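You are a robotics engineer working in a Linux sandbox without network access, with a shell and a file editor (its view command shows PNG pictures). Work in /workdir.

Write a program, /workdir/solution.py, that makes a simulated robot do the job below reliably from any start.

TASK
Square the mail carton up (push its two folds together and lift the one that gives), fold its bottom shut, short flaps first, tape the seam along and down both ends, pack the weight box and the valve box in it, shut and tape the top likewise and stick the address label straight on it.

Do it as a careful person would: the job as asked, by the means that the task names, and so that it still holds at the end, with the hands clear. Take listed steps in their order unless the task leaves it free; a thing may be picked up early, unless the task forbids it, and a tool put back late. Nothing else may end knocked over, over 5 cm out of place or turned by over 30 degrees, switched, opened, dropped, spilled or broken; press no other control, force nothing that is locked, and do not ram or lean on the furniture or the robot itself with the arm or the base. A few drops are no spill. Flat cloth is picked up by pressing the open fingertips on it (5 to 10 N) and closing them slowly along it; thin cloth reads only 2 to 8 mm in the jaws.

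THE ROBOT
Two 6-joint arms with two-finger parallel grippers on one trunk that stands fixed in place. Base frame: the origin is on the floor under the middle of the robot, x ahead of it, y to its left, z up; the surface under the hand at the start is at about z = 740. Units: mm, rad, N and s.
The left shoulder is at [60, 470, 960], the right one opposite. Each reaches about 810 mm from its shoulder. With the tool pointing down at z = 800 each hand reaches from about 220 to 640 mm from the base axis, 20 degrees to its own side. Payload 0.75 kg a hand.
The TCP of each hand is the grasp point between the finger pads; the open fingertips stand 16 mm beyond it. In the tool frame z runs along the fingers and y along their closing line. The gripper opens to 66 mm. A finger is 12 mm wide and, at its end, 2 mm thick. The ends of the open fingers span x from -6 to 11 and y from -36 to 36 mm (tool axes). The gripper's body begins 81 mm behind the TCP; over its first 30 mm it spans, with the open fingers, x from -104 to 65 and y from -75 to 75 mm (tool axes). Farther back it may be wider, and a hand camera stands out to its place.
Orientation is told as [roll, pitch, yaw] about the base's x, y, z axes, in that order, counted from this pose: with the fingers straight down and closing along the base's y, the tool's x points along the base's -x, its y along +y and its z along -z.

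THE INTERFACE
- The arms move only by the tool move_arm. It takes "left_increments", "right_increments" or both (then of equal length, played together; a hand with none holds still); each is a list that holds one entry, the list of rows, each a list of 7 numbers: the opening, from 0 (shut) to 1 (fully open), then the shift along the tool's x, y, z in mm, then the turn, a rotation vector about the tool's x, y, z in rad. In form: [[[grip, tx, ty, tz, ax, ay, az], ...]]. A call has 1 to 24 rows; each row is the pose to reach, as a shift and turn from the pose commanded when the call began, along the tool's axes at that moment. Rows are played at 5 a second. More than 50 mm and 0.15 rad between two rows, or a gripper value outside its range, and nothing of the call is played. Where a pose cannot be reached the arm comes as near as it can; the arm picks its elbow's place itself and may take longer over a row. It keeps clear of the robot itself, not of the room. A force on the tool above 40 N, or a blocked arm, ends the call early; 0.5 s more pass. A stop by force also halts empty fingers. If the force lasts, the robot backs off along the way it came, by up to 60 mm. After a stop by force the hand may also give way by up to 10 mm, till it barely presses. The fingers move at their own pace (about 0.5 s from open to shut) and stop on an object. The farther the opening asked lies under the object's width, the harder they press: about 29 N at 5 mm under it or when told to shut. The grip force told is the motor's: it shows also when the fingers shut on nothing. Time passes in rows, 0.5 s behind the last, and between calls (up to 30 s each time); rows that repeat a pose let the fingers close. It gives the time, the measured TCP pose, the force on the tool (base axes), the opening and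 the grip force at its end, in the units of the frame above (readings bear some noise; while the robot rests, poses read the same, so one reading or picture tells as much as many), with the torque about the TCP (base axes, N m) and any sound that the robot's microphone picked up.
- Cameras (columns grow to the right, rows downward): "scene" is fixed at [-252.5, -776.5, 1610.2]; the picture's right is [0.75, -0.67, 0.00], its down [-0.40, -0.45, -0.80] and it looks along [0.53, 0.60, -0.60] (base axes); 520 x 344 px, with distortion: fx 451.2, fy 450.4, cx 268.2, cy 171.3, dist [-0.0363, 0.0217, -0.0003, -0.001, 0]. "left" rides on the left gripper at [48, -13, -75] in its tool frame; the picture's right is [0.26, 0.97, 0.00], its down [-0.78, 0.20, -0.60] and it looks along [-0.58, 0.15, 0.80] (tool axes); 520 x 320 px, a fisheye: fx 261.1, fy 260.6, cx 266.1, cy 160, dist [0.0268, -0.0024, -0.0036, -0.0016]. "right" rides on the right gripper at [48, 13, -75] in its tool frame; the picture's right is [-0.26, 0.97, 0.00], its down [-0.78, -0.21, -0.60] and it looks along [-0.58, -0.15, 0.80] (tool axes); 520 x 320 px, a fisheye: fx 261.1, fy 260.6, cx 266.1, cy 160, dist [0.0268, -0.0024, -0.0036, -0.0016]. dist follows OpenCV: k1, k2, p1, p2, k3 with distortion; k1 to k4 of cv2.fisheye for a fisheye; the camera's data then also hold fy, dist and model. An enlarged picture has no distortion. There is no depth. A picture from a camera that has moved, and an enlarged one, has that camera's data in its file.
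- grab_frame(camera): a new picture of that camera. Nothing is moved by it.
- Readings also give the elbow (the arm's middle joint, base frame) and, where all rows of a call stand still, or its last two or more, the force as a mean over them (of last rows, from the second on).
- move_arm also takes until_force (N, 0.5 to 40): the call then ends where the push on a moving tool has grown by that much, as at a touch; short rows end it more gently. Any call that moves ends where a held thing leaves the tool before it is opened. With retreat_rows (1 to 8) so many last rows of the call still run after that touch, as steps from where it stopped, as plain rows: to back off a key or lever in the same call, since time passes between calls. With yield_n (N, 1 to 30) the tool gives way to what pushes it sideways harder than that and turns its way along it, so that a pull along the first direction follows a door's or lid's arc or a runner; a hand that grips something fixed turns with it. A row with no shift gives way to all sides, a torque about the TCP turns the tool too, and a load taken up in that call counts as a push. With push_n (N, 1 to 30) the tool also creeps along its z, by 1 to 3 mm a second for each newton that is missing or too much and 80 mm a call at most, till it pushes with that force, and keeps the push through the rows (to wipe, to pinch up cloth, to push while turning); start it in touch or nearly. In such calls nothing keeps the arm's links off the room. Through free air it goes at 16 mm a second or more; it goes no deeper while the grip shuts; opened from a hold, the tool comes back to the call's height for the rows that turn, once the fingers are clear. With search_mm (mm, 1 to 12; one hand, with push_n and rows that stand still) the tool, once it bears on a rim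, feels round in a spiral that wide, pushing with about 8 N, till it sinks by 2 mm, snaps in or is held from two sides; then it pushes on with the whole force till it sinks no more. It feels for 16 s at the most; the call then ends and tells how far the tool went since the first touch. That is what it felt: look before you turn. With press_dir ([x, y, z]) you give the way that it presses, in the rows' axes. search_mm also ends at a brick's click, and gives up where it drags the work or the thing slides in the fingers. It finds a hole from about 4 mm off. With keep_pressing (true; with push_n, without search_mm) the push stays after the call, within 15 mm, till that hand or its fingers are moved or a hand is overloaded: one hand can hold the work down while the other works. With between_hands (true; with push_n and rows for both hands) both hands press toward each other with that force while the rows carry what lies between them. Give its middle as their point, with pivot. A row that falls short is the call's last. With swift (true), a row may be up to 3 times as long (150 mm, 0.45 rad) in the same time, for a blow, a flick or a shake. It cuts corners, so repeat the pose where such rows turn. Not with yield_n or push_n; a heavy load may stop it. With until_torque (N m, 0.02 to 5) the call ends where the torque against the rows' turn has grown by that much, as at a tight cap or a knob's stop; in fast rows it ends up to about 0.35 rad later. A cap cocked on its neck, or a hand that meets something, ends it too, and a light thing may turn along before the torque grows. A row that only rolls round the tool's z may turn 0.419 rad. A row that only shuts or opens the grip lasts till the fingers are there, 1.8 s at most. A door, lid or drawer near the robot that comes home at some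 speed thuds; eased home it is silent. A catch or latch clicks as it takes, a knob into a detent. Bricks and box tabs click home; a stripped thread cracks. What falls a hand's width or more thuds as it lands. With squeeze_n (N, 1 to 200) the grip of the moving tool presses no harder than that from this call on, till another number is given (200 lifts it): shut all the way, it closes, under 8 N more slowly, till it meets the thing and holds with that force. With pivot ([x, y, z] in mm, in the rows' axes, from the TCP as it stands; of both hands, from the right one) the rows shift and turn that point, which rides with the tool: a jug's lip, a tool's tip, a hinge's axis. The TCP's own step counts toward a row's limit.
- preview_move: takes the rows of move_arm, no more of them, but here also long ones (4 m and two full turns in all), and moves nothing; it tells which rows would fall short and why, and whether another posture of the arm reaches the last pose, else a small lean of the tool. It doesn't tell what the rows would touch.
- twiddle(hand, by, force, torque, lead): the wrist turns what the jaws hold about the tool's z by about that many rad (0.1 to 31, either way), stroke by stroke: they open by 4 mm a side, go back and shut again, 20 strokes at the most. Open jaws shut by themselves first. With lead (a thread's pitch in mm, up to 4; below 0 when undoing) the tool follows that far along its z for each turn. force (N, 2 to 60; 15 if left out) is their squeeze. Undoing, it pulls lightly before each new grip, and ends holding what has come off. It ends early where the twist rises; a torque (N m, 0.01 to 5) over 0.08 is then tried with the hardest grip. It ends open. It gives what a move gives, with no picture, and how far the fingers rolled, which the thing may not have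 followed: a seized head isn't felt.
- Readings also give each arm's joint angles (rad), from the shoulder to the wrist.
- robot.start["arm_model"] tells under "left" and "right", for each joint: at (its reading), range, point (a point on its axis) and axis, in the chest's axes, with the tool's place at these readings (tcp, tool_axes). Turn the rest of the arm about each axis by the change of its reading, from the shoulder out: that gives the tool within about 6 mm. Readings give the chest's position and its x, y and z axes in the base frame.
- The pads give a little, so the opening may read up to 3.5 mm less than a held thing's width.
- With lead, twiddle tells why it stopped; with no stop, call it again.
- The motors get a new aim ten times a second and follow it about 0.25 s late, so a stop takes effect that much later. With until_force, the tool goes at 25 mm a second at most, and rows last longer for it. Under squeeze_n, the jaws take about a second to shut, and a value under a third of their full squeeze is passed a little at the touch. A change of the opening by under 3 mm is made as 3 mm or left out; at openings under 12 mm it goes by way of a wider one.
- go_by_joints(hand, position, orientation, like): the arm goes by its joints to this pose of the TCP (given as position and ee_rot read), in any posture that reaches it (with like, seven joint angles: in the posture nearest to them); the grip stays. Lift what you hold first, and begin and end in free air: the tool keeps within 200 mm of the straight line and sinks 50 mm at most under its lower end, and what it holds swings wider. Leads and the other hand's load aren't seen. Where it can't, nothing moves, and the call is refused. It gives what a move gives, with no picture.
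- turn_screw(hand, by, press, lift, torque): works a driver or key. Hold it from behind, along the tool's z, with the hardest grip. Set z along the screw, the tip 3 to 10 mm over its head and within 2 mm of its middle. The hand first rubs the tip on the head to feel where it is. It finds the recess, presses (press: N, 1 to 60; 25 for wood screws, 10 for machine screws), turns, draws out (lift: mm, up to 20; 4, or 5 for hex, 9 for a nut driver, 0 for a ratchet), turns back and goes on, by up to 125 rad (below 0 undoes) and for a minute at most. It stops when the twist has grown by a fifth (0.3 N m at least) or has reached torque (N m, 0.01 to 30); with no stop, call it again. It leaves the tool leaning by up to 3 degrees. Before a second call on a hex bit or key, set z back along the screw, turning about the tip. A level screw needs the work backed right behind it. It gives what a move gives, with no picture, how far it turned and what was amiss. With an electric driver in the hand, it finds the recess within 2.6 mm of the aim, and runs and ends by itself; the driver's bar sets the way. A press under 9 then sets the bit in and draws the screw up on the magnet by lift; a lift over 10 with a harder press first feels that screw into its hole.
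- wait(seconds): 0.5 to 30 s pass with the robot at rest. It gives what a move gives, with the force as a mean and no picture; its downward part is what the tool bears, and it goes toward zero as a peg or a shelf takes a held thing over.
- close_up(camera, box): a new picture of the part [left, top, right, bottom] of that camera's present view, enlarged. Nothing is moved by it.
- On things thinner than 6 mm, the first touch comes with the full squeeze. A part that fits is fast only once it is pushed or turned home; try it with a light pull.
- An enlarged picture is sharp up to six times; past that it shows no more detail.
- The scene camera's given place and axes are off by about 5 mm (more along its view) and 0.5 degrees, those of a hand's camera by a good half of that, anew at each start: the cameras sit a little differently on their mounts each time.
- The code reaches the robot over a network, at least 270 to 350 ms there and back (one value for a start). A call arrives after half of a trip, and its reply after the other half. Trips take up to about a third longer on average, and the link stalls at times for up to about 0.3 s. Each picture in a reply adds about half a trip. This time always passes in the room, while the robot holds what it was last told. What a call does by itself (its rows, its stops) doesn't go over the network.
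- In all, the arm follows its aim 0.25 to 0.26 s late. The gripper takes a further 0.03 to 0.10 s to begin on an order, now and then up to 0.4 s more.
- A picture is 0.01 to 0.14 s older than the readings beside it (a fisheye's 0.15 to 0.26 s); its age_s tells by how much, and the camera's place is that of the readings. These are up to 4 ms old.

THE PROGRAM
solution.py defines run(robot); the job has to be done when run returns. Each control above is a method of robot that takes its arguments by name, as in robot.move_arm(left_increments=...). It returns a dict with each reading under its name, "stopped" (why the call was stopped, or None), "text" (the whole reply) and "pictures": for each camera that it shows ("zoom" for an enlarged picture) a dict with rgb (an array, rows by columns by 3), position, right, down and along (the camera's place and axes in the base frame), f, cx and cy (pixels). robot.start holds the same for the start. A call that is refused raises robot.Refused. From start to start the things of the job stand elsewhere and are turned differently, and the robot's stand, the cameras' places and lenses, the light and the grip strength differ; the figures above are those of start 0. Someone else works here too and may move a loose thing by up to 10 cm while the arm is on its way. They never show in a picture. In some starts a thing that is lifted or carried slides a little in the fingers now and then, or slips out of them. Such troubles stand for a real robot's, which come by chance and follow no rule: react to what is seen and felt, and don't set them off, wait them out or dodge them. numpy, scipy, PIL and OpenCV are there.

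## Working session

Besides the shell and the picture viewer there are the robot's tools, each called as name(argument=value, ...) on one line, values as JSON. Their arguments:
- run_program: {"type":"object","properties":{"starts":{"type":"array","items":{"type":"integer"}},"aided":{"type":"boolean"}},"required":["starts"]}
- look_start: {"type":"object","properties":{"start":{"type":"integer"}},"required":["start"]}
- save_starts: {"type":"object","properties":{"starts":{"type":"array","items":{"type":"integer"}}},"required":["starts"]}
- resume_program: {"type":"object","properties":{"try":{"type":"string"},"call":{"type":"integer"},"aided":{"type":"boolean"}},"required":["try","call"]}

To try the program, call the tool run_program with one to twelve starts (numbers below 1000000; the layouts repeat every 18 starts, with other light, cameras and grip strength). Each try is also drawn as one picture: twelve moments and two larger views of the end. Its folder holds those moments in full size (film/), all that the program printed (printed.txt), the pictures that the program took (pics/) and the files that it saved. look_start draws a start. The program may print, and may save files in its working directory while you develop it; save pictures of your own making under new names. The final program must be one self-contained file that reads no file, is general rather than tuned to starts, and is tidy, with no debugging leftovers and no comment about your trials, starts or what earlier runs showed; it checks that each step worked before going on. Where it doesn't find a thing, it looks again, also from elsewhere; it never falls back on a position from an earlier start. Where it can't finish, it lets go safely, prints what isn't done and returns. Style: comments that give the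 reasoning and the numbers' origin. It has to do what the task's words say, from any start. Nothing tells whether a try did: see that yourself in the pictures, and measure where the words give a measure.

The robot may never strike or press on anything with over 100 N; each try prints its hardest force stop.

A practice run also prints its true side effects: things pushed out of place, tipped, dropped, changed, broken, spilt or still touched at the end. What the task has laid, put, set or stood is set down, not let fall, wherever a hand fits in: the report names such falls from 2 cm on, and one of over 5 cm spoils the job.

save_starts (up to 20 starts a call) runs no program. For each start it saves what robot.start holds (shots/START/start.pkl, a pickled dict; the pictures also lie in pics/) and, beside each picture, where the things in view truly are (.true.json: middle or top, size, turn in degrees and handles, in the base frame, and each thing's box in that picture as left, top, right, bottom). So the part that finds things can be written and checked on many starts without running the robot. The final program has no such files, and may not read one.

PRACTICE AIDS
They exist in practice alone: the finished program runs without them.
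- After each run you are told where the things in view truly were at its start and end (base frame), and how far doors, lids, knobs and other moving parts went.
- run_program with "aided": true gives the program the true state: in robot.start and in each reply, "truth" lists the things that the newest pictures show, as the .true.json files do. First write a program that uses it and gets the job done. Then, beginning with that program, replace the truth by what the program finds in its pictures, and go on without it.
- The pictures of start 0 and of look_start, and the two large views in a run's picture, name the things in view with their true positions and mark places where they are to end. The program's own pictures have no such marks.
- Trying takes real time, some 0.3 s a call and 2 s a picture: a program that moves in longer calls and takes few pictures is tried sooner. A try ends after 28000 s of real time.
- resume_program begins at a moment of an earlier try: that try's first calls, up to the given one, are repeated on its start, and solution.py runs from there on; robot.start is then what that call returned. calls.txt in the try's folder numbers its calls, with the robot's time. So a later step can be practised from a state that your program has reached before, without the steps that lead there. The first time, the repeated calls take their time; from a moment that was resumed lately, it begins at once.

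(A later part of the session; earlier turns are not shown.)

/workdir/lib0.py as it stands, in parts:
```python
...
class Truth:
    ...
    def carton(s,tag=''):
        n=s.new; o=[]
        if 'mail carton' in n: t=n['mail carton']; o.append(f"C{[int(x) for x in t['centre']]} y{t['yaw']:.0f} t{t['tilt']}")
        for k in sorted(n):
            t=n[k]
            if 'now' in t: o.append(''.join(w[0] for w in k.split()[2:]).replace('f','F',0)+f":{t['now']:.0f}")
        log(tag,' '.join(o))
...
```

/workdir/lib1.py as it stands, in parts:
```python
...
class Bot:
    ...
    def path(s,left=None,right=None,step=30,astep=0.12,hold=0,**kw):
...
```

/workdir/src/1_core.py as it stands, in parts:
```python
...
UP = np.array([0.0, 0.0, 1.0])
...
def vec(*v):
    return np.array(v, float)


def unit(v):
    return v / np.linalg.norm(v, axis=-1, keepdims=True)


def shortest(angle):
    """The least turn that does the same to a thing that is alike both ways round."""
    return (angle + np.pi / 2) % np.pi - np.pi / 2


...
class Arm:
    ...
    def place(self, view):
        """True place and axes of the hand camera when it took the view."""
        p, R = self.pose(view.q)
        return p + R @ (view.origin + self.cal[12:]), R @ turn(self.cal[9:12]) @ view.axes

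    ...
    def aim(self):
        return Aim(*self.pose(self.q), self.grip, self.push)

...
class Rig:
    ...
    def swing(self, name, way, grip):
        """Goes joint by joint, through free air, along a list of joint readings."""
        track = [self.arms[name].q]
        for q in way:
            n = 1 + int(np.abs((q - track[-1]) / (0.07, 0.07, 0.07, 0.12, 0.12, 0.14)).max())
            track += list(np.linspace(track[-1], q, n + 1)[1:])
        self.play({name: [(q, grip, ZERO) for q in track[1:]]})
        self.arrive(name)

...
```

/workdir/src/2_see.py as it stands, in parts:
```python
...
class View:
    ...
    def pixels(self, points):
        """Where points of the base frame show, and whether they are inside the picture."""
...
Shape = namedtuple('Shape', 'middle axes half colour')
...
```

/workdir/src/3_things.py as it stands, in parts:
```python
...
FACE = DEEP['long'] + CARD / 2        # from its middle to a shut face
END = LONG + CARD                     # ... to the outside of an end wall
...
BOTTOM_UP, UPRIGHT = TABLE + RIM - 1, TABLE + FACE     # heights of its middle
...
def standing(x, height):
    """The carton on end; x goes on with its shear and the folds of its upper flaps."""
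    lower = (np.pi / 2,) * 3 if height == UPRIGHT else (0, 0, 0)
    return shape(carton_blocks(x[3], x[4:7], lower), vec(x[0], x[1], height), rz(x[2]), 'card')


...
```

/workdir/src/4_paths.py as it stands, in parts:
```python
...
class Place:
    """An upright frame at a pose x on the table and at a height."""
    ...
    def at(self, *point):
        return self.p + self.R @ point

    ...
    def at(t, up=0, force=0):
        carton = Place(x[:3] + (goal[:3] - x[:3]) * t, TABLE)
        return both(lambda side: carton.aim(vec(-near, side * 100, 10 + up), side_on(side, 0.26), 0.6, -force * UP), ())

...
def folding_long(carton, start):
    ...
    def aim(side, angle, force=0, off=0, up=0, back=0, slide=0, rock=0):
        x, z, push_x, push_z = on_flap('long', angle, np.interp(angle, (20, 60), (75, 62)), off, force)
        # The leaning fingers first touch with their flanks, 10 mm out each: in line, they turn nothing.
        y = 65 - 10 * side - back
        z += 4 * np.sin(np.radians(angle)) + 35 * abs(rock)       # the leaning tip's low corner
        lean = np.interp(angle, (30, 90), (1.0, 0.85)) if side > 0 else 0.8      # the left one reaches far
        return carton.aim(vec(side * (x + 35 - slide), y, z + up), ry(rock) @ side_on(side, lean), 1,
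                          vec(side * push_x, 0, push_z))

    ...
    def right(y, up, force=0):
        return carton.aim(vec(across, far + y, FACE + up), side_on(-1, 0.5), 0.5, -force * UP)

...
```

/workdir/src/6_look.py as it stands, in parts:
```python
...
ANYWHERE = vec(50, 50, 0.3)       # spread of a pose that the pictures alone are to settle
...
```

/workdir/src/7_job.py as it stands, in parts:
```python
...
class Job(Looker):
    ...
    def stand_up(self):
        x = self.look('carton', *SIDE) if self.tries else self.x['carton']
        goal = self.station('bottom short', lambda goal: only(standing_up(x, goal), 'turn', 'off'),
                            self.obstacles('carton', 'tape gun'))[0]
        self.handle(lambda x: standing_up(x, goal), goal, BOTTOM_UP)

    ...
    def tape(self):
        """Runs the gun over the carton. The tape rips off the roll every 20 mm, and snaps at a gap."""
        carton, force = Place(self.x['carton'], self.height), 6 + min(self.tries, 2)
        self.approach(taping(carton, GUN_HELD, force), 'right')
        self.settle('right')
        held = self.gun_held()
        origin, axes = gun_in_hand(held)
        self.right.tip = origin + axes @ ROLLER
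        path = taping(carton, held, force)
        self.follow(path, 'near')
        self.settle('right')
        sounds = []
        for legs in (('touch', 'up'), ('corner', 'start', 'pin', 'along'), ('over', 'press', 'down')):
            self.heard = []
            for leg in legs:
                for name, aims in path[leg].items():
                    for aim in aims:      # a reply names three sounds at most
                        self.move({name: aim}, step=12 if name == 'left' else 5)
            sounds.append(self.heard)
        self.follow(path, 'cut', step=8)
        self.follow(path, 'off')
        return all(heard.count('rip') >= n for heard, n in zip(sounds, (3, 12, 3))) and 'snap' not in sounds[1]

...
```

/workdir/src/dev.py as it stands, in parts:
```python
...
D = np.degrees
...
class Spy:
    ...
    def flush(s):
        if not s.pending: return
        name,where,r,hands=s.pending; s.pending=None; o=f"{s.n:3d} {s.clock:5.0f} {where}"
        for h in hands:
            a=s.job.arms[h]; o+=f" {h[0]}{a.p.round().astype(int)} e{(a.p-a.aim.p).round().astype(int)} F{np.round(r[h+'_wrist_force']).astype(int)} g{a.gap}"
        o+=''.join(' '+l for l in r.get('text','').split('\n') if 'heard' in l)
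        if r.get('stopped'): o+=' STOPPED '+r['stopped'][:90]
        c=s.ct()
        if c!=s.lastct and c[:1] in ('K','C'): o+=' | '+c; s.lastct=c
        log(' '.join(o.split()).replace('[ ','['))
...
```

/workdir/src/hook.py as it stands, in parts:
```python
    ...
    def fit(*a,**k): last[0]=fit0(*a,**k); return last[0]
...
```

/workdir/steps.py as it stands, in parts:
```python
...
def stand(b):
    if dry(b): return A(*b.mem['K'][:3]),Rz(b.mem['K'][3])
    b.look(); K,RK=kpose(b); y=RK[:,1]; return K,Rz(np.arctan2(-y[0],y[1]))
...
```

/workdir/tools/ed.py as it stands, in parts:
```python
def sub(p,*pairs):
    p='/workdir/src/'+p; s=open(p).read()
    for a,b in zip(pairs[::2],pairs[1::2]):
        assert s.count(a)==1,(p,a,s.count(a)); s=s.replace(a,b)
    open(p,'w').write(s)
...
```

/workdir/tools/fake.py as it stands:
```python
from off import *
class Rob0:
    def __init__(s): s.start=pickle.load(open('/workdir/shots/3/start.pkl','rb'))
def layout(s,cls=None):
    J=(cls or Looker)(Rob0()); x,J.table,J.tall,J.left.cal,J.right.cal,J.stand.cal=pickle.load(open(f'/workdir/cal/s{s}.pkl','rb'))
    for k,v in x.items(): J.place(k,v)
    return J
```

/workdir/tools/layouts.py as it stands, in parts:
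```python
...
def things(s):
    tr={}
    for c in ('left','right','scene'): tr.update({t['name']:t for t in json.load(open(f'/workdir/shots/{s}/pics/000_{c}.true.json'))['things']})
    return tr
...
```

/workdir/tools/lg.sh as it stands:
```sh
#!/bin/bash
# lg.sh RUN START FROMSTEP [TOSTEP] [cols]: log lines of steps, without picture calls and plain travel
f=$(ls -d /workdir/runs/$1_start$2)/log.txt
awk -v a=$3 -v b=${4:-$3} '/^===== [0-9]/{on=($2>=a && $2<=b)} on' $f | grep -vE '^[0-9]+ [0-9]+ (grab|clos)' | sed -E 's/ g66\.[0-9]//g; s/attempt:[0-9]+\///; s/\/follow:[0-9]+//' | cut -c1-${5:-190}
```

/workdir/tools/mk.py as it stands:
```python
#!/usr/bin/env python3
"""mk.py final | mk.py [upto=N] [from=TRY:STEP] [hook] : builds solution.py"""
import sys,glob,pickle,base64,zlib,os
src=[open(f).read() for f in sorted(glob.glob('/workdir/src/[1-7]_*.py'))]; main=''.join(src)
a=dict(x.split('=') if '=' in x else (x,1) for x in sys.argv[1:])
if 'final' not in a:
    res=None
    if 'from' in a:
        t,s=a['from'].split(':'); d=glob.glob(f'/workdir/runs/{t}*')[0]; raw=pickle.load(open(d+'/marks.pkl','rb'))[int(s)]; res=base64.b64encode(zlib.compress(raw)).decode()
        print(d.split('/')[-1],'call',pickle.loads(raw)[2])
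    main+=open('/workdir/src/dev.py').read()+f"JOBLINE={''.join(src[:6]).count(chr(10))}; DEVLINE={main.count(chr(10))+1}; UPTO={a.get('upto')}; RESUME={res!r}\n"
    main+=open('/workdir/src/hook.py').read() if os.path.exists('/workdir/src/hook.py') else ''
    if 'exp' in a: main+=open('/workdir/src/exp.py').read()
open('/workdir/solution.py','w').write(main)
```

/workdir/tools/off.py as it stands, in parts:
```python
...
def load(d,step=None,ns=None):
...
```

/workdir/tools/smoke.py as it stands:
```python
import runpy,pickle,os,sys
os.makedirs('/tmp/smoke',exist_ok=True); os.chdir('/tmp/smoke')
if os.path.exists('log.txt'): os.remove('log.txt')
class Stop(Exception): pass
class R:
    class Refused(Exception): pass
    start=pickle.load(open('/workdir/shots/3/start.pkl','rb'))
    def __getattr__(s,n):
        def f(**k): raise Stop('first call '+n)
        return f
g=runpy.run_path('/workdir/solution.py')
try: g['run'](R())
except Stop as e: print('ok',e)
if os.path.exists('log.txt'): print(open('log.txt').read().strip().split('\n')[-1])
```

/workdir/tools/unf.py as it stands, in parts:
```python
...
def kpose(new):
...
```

View /workdir/pics/m.png

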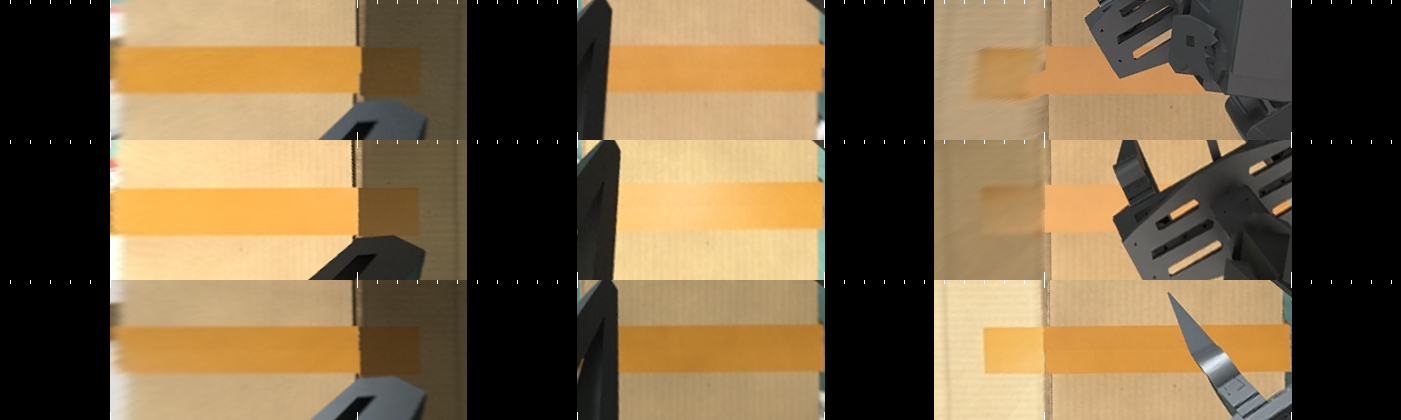

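```bash
cd /workdir/tools && cat > /tmp/tp.py <<'EOF'
import sys; sys.path.insert(0,'/workdir/tools')
from unf import *
np.set_printoptions(precision=2,suppress=True,linewidth=200)
def strip(c,xs):
    s=np.arange(-8.5,9)*20.5
    return [np.array([c.at(x,np.clip(t,-END,END),FACE-max(abs(t)-END,0)) for t in s]) for x in xs],np.array([c.R@(UP if abs(t)<END else vec(0,np.sign(t),0)) for t in s])
for run,ns in zip(sys.argv[1::2],sys.argv[2::2]):
    V,M,T=load(run,ns=eval('['+ns+']')); new={}
    for v in V: new.update(v.truth)
    p,R=kpose(new); y=R[:,1]; x=np.r_[p[:2],shortest(np.arctan2(-y[0],y[1])),0,[1.57]*3]; h=UPRIGHT if p[2]<830 else BOTTOM_UP
    f=fit(V,lambda x:[standing(x,h)],x,np.r_[ANYWHERE,.05,.01,.01,.01]); c=Place(f.x,h)
    print(run)
    for v in V:
        rows,N=strip(c,(0,-45,45)); face=(unit(v.place()[0]-rows[0])*N).sum(1)
        H=[]
        for P in rows:
            uv,ok=v.pixels(P); u,w=np.where(ok[:,None],uv+.5,0).astype(int).T; H.append(v.hue[w,u])
        print(' ',' '.join(('%3.0f/%3.0f'%(-100*H[0][i,1],-100*min(H[1][i,1],H[2][i,1]))) if face[i]>.1 else '   -   ' for i in range(18)))
EOF
python3 /tmp/tp.py 073_start3 271,272,273 073_start5 256,257,258 073_start10 306,307,308 073_start3 197,198,199
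```

```text
073_start3
     -       -       -     79/ 16  89/ 29  92/ 29  92/ 29  94/ 29  94/ 30  94/ 29  91/ 30  87/ 30  87/ 31  88/ 30  89/ 30  63/ 33  63/ 36  63/ 38
     -       -       -      5/  5  56/ 30  70/ 30  70/ 31  70/ 30  66/ 30  66/ 31  67/ 31  71/ 30  74/ 30  79/ 31  81/ 31    -       -       -   
   51/ 26  52/ 25  40/ 27  51/ 31  51/ 32  51/ 33   2/ 33   3/ 33  49/ 33  -1/ 33   1/ 32   0/ 32   1/  0   0/  2   0/  1    -       -       -   
073_start5
     -       -       -     71/ 20  76/ 29  77/ 29  77/ 30  79/ 30  78/ 30  77/ 30  77/ 30  75/ 30  74/ 30  72/ 30  70/ 29  65/ 34  66/ 36  66/ 36
     -       -       -     10/  9   9/ 12  43/ 31  40/ 31  37/ 31  37/ 30  43/ 30  51/ 30  61/ 30  68/ 30  77/ 30  80/ 29    -       -       -   
   39/ 31  39/ 31  37/ 31  46/ 30  44/ 32  45/ 32  41/ 32   1/  2   1/ 31  35/ 31   1/ 31   0/  2  -2/  1  -0/ 28  47/  3    -       -       -   
073_start10
     -       -       -     36/ 25  68/ 26  74/ 26  75/ 28  78/ 27  81/ 28  81/ 28  84/ 28  86/ 28  87/ 29  91/ 29  91/ 28  73/ 34  74/ 38  76/ 38
     -       -       -      8/  6   2/  6  91/ 31  92/ 31  92/ 32  92/ 30  90/ 31  91/ 31  90/ 31  88/ 31  89/ 32  88/ 32    -       -       -   
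   67/ 24  61/ 23  56/ 22  74/ 28  76/ 30  78/ 31  79/ 30  78/ 29  79/ 29  80/ 29  -4/ 29  -4/ 29  84/ 30  87/ 30  87/ 25    -       -       -   
073_start3
     -       -       -     30/ 28  30/ 30  29/ 31  29/ 30  28/ 30  30/ 30  27/ 30  30/ 30  28/ 30  29/ 31  -0/ 32  19/ 30    -       -       -   
     -       -       -      2/  8   7/ 25  20/ 25  26/ 25  25/ 26  26/ 26  26/ 26  24/ 13  29/ 19  27/ 28  28/ 28  27/ 29 -21/ 27 -21/-21 -21/-21
   26/ 25  26/ 25  25/ 27  42/ 31  26/ 32  30/ 33  26/ 32  38/ 32  30/ 32  27/ 33  28/ 33  28/ 33  47/  0  27/ 30  30/ 31    -       -       -   
```

```bash
cd /workdir && for s in 3 5 10; do echo "## $s"; grep -E '^~|@ held' runs/073_start$s/log.txt | awk '/@ held/{printf "\n"; next} {n=0; t=""; for(i=1;i<=NF;i++){ if($i=="rip")t=t"r"; if($i=="snap")t=t"S"}; printf "%s,", t}'; echo; done; tools/lg.sh 073 10 1 3 230 | grep -E 'TROUBLE|@ look|=====|STOP' | cut -c1-170; tools/lg.sh 073 10 1 6 200 | grep -B4 -A3 'fell short' | cut -c1-200
```

```text
## 3

,,r,r,,,,,r,r,r,r,r,r,r,r,r,rr,r,,,,,,,r,r,S,,
,,r,r,,,,,r,r,r,r,r,r,r,r,r,r,rr,,,,,,,r,r,S,,
,,r,r,r,,,,r,r,r,r,r,r,r,r,r,r,rr,,,,,,,r,r,S,,
,,r,r,,,,,r,r,r,r,r,r,r,r,r,r,rr,,,,,,,r,r,S,,
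,,r,r,,,,,r,r,r,r,r,r,r,r,r,rr,r,,,,,,,r,r,S,,
## 5

,,r,r,,,,,r,r,r,r,r,r,r,r,rr,r,r,,,,,,,r,r,S,,
,,r,r,,,,r,,r,r,r,r,r,r,r,r,rr,r,,,,,,,r,r,S,,
,,r,r,r,,,,r,r,r,r,r,r,r,r,r,rr,r,,,,,,,r,r,S,,
,,r,r,r,,,,r,r,r,r,r,r,r,r,r,rr,r,,,,,,,r,r,S,,
,,r,r,r,,,r,,r,r,r,r,r,r,r,r,rr,r,,,,,,,r,r,S,,
## 10

,,r,r,,,,,r,r,r,r,r,r,r,r,r,rr,r,,,,,,,r,r,S,,
,,r,r,,,,r,,r,r,r,r,r,r,r,r,rr,r,,,,,,,r,r,S,,
,,r,r,r,,,,r,r,r,r,r,r,r,r,r,r,rr,,,,,,,r,r,S,,
,,r,r,,,,r,,r,r,r,r,r,r,r,rr,r,r,,,,,,,r,r,S,,
,,r,r,,,,,r,r,r,r,r,r,r,r,r,r,rr,,,,,,,r,r,S,,
===== 1 put the boxes aside cpu 14
@ look valve box [261 -11 81] err [1.6 0. -0.5] n269 w0.01 s0.2 |
@ look weight box [364 66 84] err [0.5 0.1 -0.4] n161 w0.01 s0.3 |
===== 2 lay the carton out cpu 15
@ look carton [435 -191 -23 2] err [2. 0. -0.6] n480 w0.03 s0.2 | C[433, -191, 742] y-22 t0 bb0 bt0 fb0 lb0 lt0 lw2 rb-0 rt-0
@ look carton [422 -166 2 2] err [1.3 -0.2 -0.2] n811 w0.00 s0.3 | C[421, -166, 742] y2 t0 bb0 bt0 fb0 ft0 lb0 lt0 lw2 rb-0
@ TROUBLE the carton did not slide along ['lay_out:240', 'check:-1399']
@ look carton [423 -166 2 2] unseen n844 w0.00 s0.3 | bb0 bt0 fb0 ft0 lb0 lt0 lw2 rb-0 rt-0
@ look carton [423 -165 2 2] err [1.9 1.2 -0.4] n555 w0.00 s0.2 | C[421, -166, 742] y2 t0 bb0 bt0 fb0 ft0 lb0 lt0 lw2 rb-0 rt-0
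@ look carton [359 -198 0 2] err [2.2 0.1 -0.4] n850 w0.00 s0.3 | C[357, -198, 742] y0 t0 bb0 bt0 fb0 ft0 lb0 lt0 lw2 rb-0 rt-0
===== 3 square the carton up cpu 75
@ look carton [359 -198 0 2] err [1.9 -0.3 -0.1] n512 w0.06 s0.4 | C[357, -198, 742] y0 t0 bb0 bt0 fb0 ft0 lb0 lt0 lw2 rb-0 rt-0
@ look carton [360 -271 -2 92] err [0.7 0.2 0.5] n660 w0.00 s0.3 | K[359 -268 829] y-2 t0 bb0 bt0 fb0 ft0 lb0 lt-0 lw92 rb-0 rt0
@ look carton [360 -271 -2 92] err [0.7 0.2 0.5] n660 w0.00 s0.3 | K[359 -268 829] y-2 t0 bb0 bt0 fb0 ft0 lb0 lt-0 lw92 rb-0 rt0
===== 4 stand it on end cpu 76
148 433 stand_up:281/handle:172 l[412 -90 1089] e[64 -6 78] F[2 -11 -5] g59.1
149 434 stand_up:281/handle:172 l[412 -90 1090] e[0 0 0] F[2 -9 -4] g59.1
@ TROUBLE an arm fell short ['stand_up:281', 'handle:172', 'approach:-147', 'travel:-156', 'swing:-1126', 'arrive:-1117', 'check:-1399']
150 436 recover:505/back_out:495 r[220 -317 1032] e[1 -3 -2] F[1 0 -7] g65.9
151 437 recover:505/back_out:495 l[405 -65 1142] e[22 -21 -43] F[4 -9 -2] g59.1
152 441 recover:513/rest:35 l[344 391 983] e[0 0 0] F[7 -2 1] g65.9
```

```bash
cd /workdir && grep -E '^1(3[6-9]|4[0-9]|5[0-9]|6[0-2]) ' runs/073_start10/log.txt | grep -vE 'grab|clos' | cut -c1-170; sed -n '/^14[5-9] /p' runs/073_start10/calls.txt | cut -c1-300
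```

```text
136 355 square_up:269/follow:27 l[358 -78 850] e[-1 -1 2] F[0 0 -5] g39.0 | K[364 -251 828] y-2 t0 bb0 bt0 fb0 ft0 lb0 lt0 lw95 rb-0 rt-0
137 359 square_up:270/rest:35 l[327 419 1043] e[-4 0 -6] F[6 -1 2] g65.9 | K[364 -251 828] y-2 t0 bb0 bt0 fb0 ft0 lb0 lt0 lw96 rb-0 rt-0
138 362 square_up:271/follow:27 r[361 -241 891] e[0 -2 2] F[-6 -5 3] g65.9 | C[358, -269, 742] y-2 t0 bb0 bt0 fb0 ft0 lb0 lt0 lw135 rb-0 rt-0
139 388 wait: attempt:518/square_up:273 | C[358, -269, 742] y-2 t0 bb0 bt0 fb0 ft0 lb0 lt-0 lw135 rb-0 rt-0
140 412 wait: attempt:518/square_up:273 | C[358, -268, 742] y-2 t0 bb0 bt0 fb0 ft0 lb0 lt-0 lw135 rb-0 rt0
141 416 square_up:274/follow:27 r[359 -354 939] e[-2 -1 3] F[4 3 5] g65.7 | K[359 -266 828] y-2 t0 bb0 bt0 fb0 ft0 lb0 lt-0 lw93 rb-0 rt0
142 419 square_up:274/follow:27 r[358 -405 1008] e[-2 -2 -1] F[0 1 -5] g65.9 | K[359 -268 829] y-2 t0 bb0 bt0 fb0 ft0 lb0 lt-0 lw92 rb-0 rt0
143 423 attempt:518/square_up:275 l[250 -89 977] e[1 3 4] F[-4 13 -3] g65.9
144 426 attempt:518/square_up:275 r[220 -315 1024] e[2 -3 -2] F[6 5 2] g65.9
148 433 stand_up:281/handle:172 l[412 -90 1089] e[64 -6 78] F[2 -11 -5] g59.1
149 434 stand_up:281/handle:172 l[412 -90 1090] e[0 0 0] F[2 -9 -4] g59.1
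150 436 recover:505/back_out:495 r[220 -317 1032] e[1 -3 -2] F[1 0 -7] g65.9
151 437 recover:505/back_out:495 l[405 -65 1142] e[22 -21 -43] F[4 -9 -2] g59.1
152 441 recover:513/rest:35 l[344 391 983] e[0 0 0] F[7 -2 1] g65.9
153 443 recover:513/rest:35 l[331 419 1046] e[0 0 -3] F[1 -1 -4] g65.9
154 447 recover:513/rest:35 r[331 -555 1052] e[-3 0 0] F[-6 2 -5] g65.9 | K[359 -268 828] y-2 t0 bb0 bt0 fb0 ft0 rb-0 rt0
155 452 attempt:518/stand_up:278 l[204 -115 939] e[4 1 -4] F[0 -3 3] g65.9 | K[359 -268 829] y-2 t0 bb0 bt0 fb0 ft0 lb0 lt-0 lw92 rb-0 rt0
156 456 attempt:518/stand_up:278 r[258 -385 1027] e[0 -5 -1] F[7 2 4] g65.9
160 465 stand_up:281/handle:172 l[360 -102 940] e[3 0 -3] F[0 -2 3] g59.9
161 471 stand_up:281/handle:172 r[346 -435 990] e[-3 0 0] F[1 -1 4] g59.1
162 472 stand_up:281/handle:172 r[344 -435 944] e[-3 -1 2] F[3 -2 3] g59.1 | K[359 -268 829] y-2 t0 bb0 bt0 fb0 lb0 lt-0 lw92 rb-0 rt0
145 426.7 s grab_frame
146 427.3 s grab_frame
147 427.8 s close_up
148 433.4 s move_arm
149 434.5 s move_arm
```

```bash
cd /workdir/tools && cat off.py | head -40; cat > /tmp/sw.py <<'EOF'
import sys; sys.path.insert(0,'/workdir/tools')
from fake import *
def resume(run,step,cls=Job):
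    i,(d,arms,cal),n=pickle.loads(pickle.load(open(f'/workdir/runs/{run}/marks.pkl','rb'))[step])
    J=cls(Rob0()); J.__dict__.update(d); J.stand.cal=cal; J.things={k:Shape(*v) for k,v in J.things.items()}
    for h,a in J.arms.items(): a.__dict__.update(arms[h])
    return J
if __name__=='__main__':
    class S(Job):
        def swing(s,name,way,grip):
            print(name,D(s.arms[name].q).round(),[D(q).round() for q in way]); raise SystemExit
    J=resume('073_start10',4,S); print(D(J.right.q).round()); J.stand_up()
EOF
python3 /tmp/sw.py
```

```text
"""offline helpers: from off import *"""
import sys,glob,pickle,json,time,numpy as np
exec(compile(''.join(open(f).read() for f in sorted(glob.glob('/workdir/src/[1-7]_*.py'))),'src','exec'))
np.set_printoptions(precision=1,suppress=True,linewidth=200); D=np.degrees
def load(d,step=None,ns=None):
    d=glob.glob(f'/workdir/runs/{d}')[0]; M={'left':Arm('left'),'right':Arm('right'),'scene':Stand()}; V=[]
    for r in pickle.load(open(d+'/views.pkl','rb')):
        if step and r['step']!=step or ns and r['n'] not in ns: continue
        p=dict(r['pic']); p['rgb']=cv2.imdecode(np.frombuffer(p['rgb'],np.uint8),1); m=M[r['cam']]
        if r['cam']!='scene': m.read(r['reply'])
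        for h in M: M[h].cal=r['cal'][h].copy()
        v=View(p,m); v.rgb=p['rgb']; v.truth=r['truth']; v.n=r['n']; v.cam=r['cam']; V.append(v)
    return V,M,json.load(open(d+'/truth.json'))
COL={'table':(0,110,110),'card':(190,140,80),'yellow':(255,240,0),'blue':(40,60,255),'red':(255,0,0),'white':(255,255,255)}
def classes(v):
    o=np.zeros_like(v.rgb); o[:]=110; o[v.dark]=30
    for k,c in COL.items(): o[v.mask[k]]=c
    return o
def overlay(v,bodies=(),colours=()):
    o=v.rgb.copy(); eye,axes=v.place()
    for c in colours:
        uv,ok=v.pixels(eye+v.outline(c)[0]@axes.T*100)
        for p in uv[ok]: o[int(p[1]+.5),int(p[0]+.5)]=(255,0,255)
    for b in bodies:
        e=silhouette(b,eye); uv,ok=v.pixels(eye+edge_planes(b,eye,*e)[0]*100)
        for p in uv[ok]: cv2.circle(o,(int(p[0]+.5),int(p[1]+.5)),1,(0,0,255),-1)
    return o
def mont(ims,cols,sc=1,f='/workdir/pics/m.png'):
    ims=[cv2.resize(np.pad(i,((0,max(0,344-i.shape[0])),(0,max(0,520-i.shape[1])),(0,0)))[:344,:520],None,fx=sc,fy=sc,interpolation=cv2.INTER_AREA) for i in ims]
    ims+=[ims[0]*0]*(-len(ims)%cols); cv2.imwrite(f,np.vstack([np.hstack(ims[i:i+cols]) for i in range(0,len(ims),cols)])[...,::-1])
[ 47. -25. 121.  -4.  85.  17.]
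left [-73.  40.  48.   4.  76.  -1.] [array([-50.,  16.,  98.,  69., -46., -53.]), array([-52.,  44.,  86.,  56., -53., -34.])]
```

```bash
cd /workdir/tools && python3 - <<'EOF'
from ed import *
sub('7_job.py',"zip(sounds, (3, 12, 3))","zip(sounds, (2, 12, 2))",
'''"""Runs the gun over the carton. The tape rips off the roll every 20 mm, and snaps at a gap."""''',
'''"""Runs the gun over the carton and tells whether the tape took.

        While it takes, it rips off the roll twice on a wall and 12 times on the seam; at a gap it snaps.
        """''')
sub('4_paths.py',"""        # The leaning fingers first touch with their flanks, 10 mm out each: in line, they turn nothing.
        y = 65 - 10 * side - back
""","""        # At first the leaning fingers touch 20 mm up their flanks; those points in line turn nothing.
        y = 55 if side > 0 else np.interp(angle, (25, 55), (95, 72)) - back
""")
sub('1_core.py',"""        for q in way:
            n = 1 + int(np.abs((q - track[-1]) / (0.07, 0.07, 0.07, 0.12, 0.12, 0.14)).max())
            track += list(np.linspace(track[-1], q, n + 1)[1:])
""","""        for goal in way:
            stops, start = [goal], track[-1]
            if start[4] * goal[4] < 0:    # a pose leaves a straight wrist's rolls open, so they pause there
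                straight = start + (goal - start) * start[4] / (start[4] - goal[4])
                stops = [np.r_[straight[:4], np.clip(q[4], -0.25, 0.25), straight[5]] for q in (start, goal)] + stops
            for q in stops:
                n = 1 + int(np.abs((q - track[-1]) / (0.07, 0.07, 0.07, 0.12, 0.12, 0.14)).max())
                track += list(np.linspace(track[-1], q, n + 1)[1:])
""")
sub('dev.py',"""        o+=''.join(' '+l for l in r.get('text','').split('\\n') if 'heard' in l)
""","""            if np.linalg.norm(a.p-a.aim.p)>22 or np.abs(a.q-a.now).max()>.3: o+=f" FAR q{D(a.q).round().astype(int)} now{D(a.now).round().astype(int)} "+' '.join(l for l in r['text'].split('\\n') if not l.startswith(('left_','right_','clock','chest','truth')))[:200]
        o+=''.join(' '+l for l in r.get('text','').split('\\n') if 'heard' in l)
""")
EOF
cat > /workdir/src/exp.py <<'EOF'
def EXP(job,spy): pass
EOF
cd /workdir
cp /tmp/sw.py tools/res.py; tools/par.sh dry2.py 16 -- 0 10 && python3 tools/mk.py exp && python3 tools/smoke.py
```

```text
L 0 cpu 30 robot 1110 s  |4: B>400,-186,25 |6: B>410,-214,28 gun[ 0 -40] gun[ 0 -80] |7: U>400,-193,25 |9: w[285  0  0] g0,0.15,0,0 b0 u10 r12 |10: v[285  0  0] g0,0.15,0,0 b0 u10 r12 |12: U>420,-200,28 gun[0 0] 
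L 10 cpu 60 robot 1112 s  |1: v[300 355  0] g30,0.15,3.1,0 b0 u10 r11 w[365 220  0] g0,0.15,0,-0.25 b0 u10 r12 |2: drag[400 -156  13] (35s) |4: B>400,-179,25 |6: B>400,-214,28 gun[0 0] |7: U>400,-193,25 |9: w[285  0  0] g0,0.15,0,0 b0 u10 r12 |10: v[285  0  0] g0,0.15,0,0 b0 u10 r12 |12: U>420,-193,28 gun[0 0] 
Stop: first call move_arm
```

run_program(starts=[0,3,8], aided=true)

```text
start 0: the program ran to its end; ended at 1724 s after 701 calls; force stops 0; side effects: none; picture: runs/074_start0/film.png
truly, at the start (base frame, mm): mail carton middle [361.0, -46.0, 742.0], turned -85.0 degrees; weight box middle [398.0, 185.0, 758.0], turned 102.0 degrees; mail carton inside top [316.0, -50.0, 828.0], turned -85.0 degrees; valve box middle [276.0, 158.0, 760.0], turned -118.0 degrees; address label middle [548.0, 103.0, 815.0], turned -57.0 degrees; mail carton back wall middle [374.0, -216.0, 752.0], turned to 178.0 degrees (shut 90.0, open 0.0); mail carton back top flap middle [468.0, -208.0, 752.0], turned to 0.0 degrees (shut 90.0, open 0.0); mail carton right wall middle [377.0, -251.0, 745.0], turned to 2.0 degrees (shut 90.0, open 0.0); mail carton back bottom flap middle [280.0, -223.0, 752.0], turned to 0.0 degrees (shut 90.0, open 0.0); mail carton right bottom flap middle [287.0, -258.0, 745.0], turned to -0.0 degrees (shut 90.0, open 0.0); mail carton front top flap middle [454.0, -39.0, 742.0], turned to 0.0 degrees (shut 90.0, open 0.0); mail carton left wall middle [358.0, -11.0, 749.0], turned to 2.0 degrees (shut 90.0, open 0.0); mail carton front bottom flap middle [267.0, -54.0, 742.0], turned to 0.0 degrees (shut 90.0, open 0.0); mail carton left top flap middle [447.0, -4.0, 749.0], turned to 0.0 degrees (shut 90.0, open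 0.0); mail carton left bottom flap middle [268.0, -19.0, 749.0], turned to 0.0 degrees (shut 90.0, open 0.0); label feeder middle [570.0, 117.0, 777.0], turned -57.0 degrees
truly, at the end (base frame, mm): mail carton middle [501.0, -128.0, 792.0], turned -57.0 degrees; address label middle [461.0, -148.0, 845.0], turned -147.0 degrees; red tape gun middle [467.0, -500.0, 769.0], turned 23.0 degrees; mail carton right top flap middle [471.0, -238.0, 837.0], turned to 92.8 degrees (shut 90.0, open 0.0); mail carton right wall middle [494.0, -275.0, 792.0], turned to 92.0 degrees (shut 90.0, open 0.0); mail carton back top flap middle [389.0, -194.0, 843.0], turned to 90.2 degrees (shut 90.0, open 0.0); mail carton back wall middle [353.0, -218.0, 792.0], turned to 88.0 degrees (shut 90.0, open 0.0)
truly, parts that move: mail carton back wall turns from 90 (shut) to 0 (open) degrees: 178 at the start, 45.8 to 178 on the way, 88 at the end; mail carton back top flap turns from 90 (shut) to 0 (open) degrees: 0 at the start, -69.3 to 90.3 on the way, 90.2 at the end; mail carton right wall turns from 90 (shut) to 0 (open) degrees: 2 at the start, 2 to 134.2 on the way, 92 at the end; mail carton back bottom flap turns from 90 (shut) to 0 (open) degrees: 0 at the start, 0 to 90.3 on the way, 90 at the end; mail carton right bottom flap turns from 90 (shut) to 0 (open) degrees: -0 at the start, -0 to 153.1 on the way, 89.7 at the end; mail carton front top flap turns from 90 (shut) to 0 (open) degrees: 0 at the start, -67.9 to 90.4 on the way, 90.3 at the end; mail carton left wall turns from 90 (shut) to 0 (open) degrees: 2 at the start, 2 to 134.2 on the way, 92 at the end; mail carton front bottom flap turns from 90 (shut) to 0 (open) degrees: 0 at the start, 0 to 90.4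 on the way, 90 at the end
Trouble: an arm fell short.
Trouble: the long flaps did not fold.
Trouble: the tape did not take all along.

start 3: the program ran to its end; ended at 1820 s after 739 calls; force stops 1, the hardest at 55 N; side effects: none; picture: runs/074_start3/film.png
truly, at the start (base frame, mm): mail carton middle [390.0, -115.0, 742.0], turned -90.0 degrees; weight box middle [420.0, 183.0, 758.0], turned -107.0 degrees; mail carton inside top [345.0, -115.0, 828.0], turned -90.0 degrees; valve box middle [277.0, 147.0, 760.0], turned 64.0 degrees; address label middle [515.0, 130.0, 815.0], turned -90.0 degrees; mail carton left bottom flap middle [300.0, -80.0, 749.0], turned to 0.0 degrees (shut 90.0, open 0.0); label feeder middle [541.0, 130.0, 777.0], turned -90.0 degrees; mail carton front bottom flap middle [296.0, -115.0, 742.0], turned to 0.0 degrees (shut 90.0, open 0.0); mail carton left wall middle [390.0, -80.0, 749.0], turned to 2.0 degrees (shut 90.0, open 0.0); mail carton back bottom flap middle [296.0, -285.0, 752.0], turned to 0.0 degrees (shut 90.0, open 0.0); mail carton left top flap middle [480.0, -80.0, 749.0], turned to 0.0 degrees (shut 90.0, open 0.0); mail carton back wall middle [390.0, -285.0, 752.0], turned to 178.0 degrees (shut 90.0, open 0.0); mail carton front top flap middle [484.0, -115.0, 742.0], turned to 0.0 degrees (shut 90.0, open 0.0); mail carton back top flap middle [484.0, -285.0, 752.0], turned to 0.0 degrees (shut 90.0, open 0.0)
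truly, at the end (base frame, mm): mail carton middle [504.0, -136.0, 792.0], turned -60.0 degrees; address label middle [466.0, -161.0, 845.0], turned -151.0 degrees; red tape gun middle [375.0, -557.0, 769.0], turned 9.0 degrees; mail carton right top flap middle [468.0, -251.0, 837.0], turned to 92.9 degrees (shut 90.0, open 0.0); mail carton right wall middle [490.0, -288.0, 792.0], turned to 87.9 degrees (shut 90.0, open 0.0); mail carton back top flap middle [394.0, -206.0, 843.0], turned to 90.3 degrees (shut 90.0, open 0.0); mail carton back wall middle [356.0, -228.0, 792.0], turned to 92.1 degrees (shut 90.0, open 0.0)
truly, parts that move: mail carton left bottom flap turns from 90 (shut) to 0 (open) degrees: 0 at the start, 0 to 147.3 on the way, 89.7 at the end; mail carton front bottom flap turns from 90 (shut) to 0 (open) degrees: 0 at the start, 0 to 90.4 on the way, 90 at the end; mail carton left wall turns from 90 (shut) to 0 (open) degrees: 2 at the start, 2 to 134.8 on the way, 87.9 at the end; mail carton back bottom flap turns from 90 (shut) to 0 (open) degrees: 0 at the start, 0 to 90.4 on the way, 90 at the end; mail carton left top flap turns from 90 (shut) to 0 (open) degrees: 0 at the start, 0 to 146.8 on the way, 90.2 at the end; mail carton back wall turns from 90 (shut) to 0 (open) degrees: 178 at the start, 45.2 to 178 on the way, 92.1 at the end; mail carton front top flap turns from 90 (shut) to 0 (open) degrees: 0 at the start, -69.5 to 90.3 on the way, 90.3 at the end; mail carton back top flap turns from 90 (shut) to 0 (open) degrees: 0 at the start, -69.6 to 90.4 on the way, 90.3 at the end
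Trouble: an arm was stopped on its way.
Trouble: the weight box has moved.
Trouble: an arm fell short.
Trouble: the long flaps did not fold.

start 8: the program ran to its end; ended at 1672 s after 653 calls; force stops 0; side effects: none; picture: runs/074_start8/film.png
truly, at the start (base frame, mm): mail carton middle [442.0, -198.0, 742.0], turned -65.0 degrees; weight box middle [445.0, 63.0, 758.0], turned -62.0 degrees; mail carton inside top [402.0, -217.0, 828.0], turned -65.0 degrees; valve box middle [324.0, 25.0, 760.0], turned -70.0 degrees; address label middle [585.0, 51.0, 815.0], turned -75.0 degrees; mail carton back bottom flap middle [429.0, -392.0, 752.0], turned to 0.0 degrees (shut 90.0, open 0.0); mail carton back wall middle [514.0, -352.0, 752.0], turned to 178.0 degrees (shut 90.0, open 0.0); mail carton right bottom flap middle [447.0, -422.0, 745.0], turned to -0.0 degrees (shut 90.0, open 0.0); mail carton right wall middle [529.0, -384.0, 745.0], turned to 2.0 degrees (shut 90.0, open 0.0); mail carton front bottom flap middle [357.0, -238.0, 742.0], turned to 0.0 degrees (shut 90.0, open 0.0); mail carton back top flap middle [599.0, -313.0, 752.0], turned to 0.0 degrees (shut 90.0, open 0.0); mail carton left bottom flap middle [346.0, -204.0, 749.0], turned to 0.0 degrees (shut 90.0, open 0.0); mail carton right top flap middle [610.0, -346.0, 745.0], turned to -0.0 degrees (shut 90.0, open 0.0); mail carton left wall middle [427.0, -166.0, 749.0], turned to 2.0 degrees (shut 90.0, open 0.0); mail carton left top flap middle [509.0, -128.0, 749.0], turned to 0.0 degrees (shut 90.0, open 0.0); label feeder middle [610.0, 58.0, 777.0], turned -75.0 degrees
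truly, at the end (base frame, mm): mail carton middle [500.0, -99.0, 792.0], turned -59.0 degrees; address label middle [390.0, -156.0, 845.0], turned -150.0 degrees; red tape gun middle [462.0, -612.0, 769.0], turned -9.0 degrees; mail carton right top flap middle [466.0, -208.0, 837.0], turned to 93.0 degrees (shut 90.0, open 0.0); mail carton right wall middle [486.0, -246.0, 792.0], turned to 91.8 degrees (shut 90.0, open 0.0)
truly, parts that move: mail carton back bottom flap turns from 90 (shut) to 0 (open) degrees: 0 at the start, -1.3 to 90.3 on the way, 90 at the end; mail carton back wall turns from 90 (shut) to 0 (open) degrees: 178 at the start, 45 to 178 on the way, 88.2 at the end; mail carton right bottom flap turns from 90 (shut) to 0 (open) degrees: -0 at the start, -0 to 152.6 on the way, 89.7 at the end; mail carton right wall turns from 90 (shut) to 0 (open) degrees: 2 at the start, 2 to 135 on the way, 91.8 at the end; mail carton front bottom flap turns from 90 (shut) to 0 (open) degrees: 0 at the start, -1.3 to 90.3 on the way, 90 at the end; mail carton back top flap turns from 90 (shut) to 0 (open) degrees: 0 at the start, -66.6 to 90.3 on the way, 90.2 at the end; mail carton left bottom flap turns from 90 (shut) to 0 (open) degrees: 0 at the start, 0 to 147.3 on the way, 89.7 at the end; mail carton right top flap turns from 90 (shut) to 0 (open) degrees: -0 at the start, -0 to 153 on the way, 93 at the end
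Trouble: the carton is not between the hands.
Trouble: an arm fell short.
Trouble: the long flaps did not fold.
```

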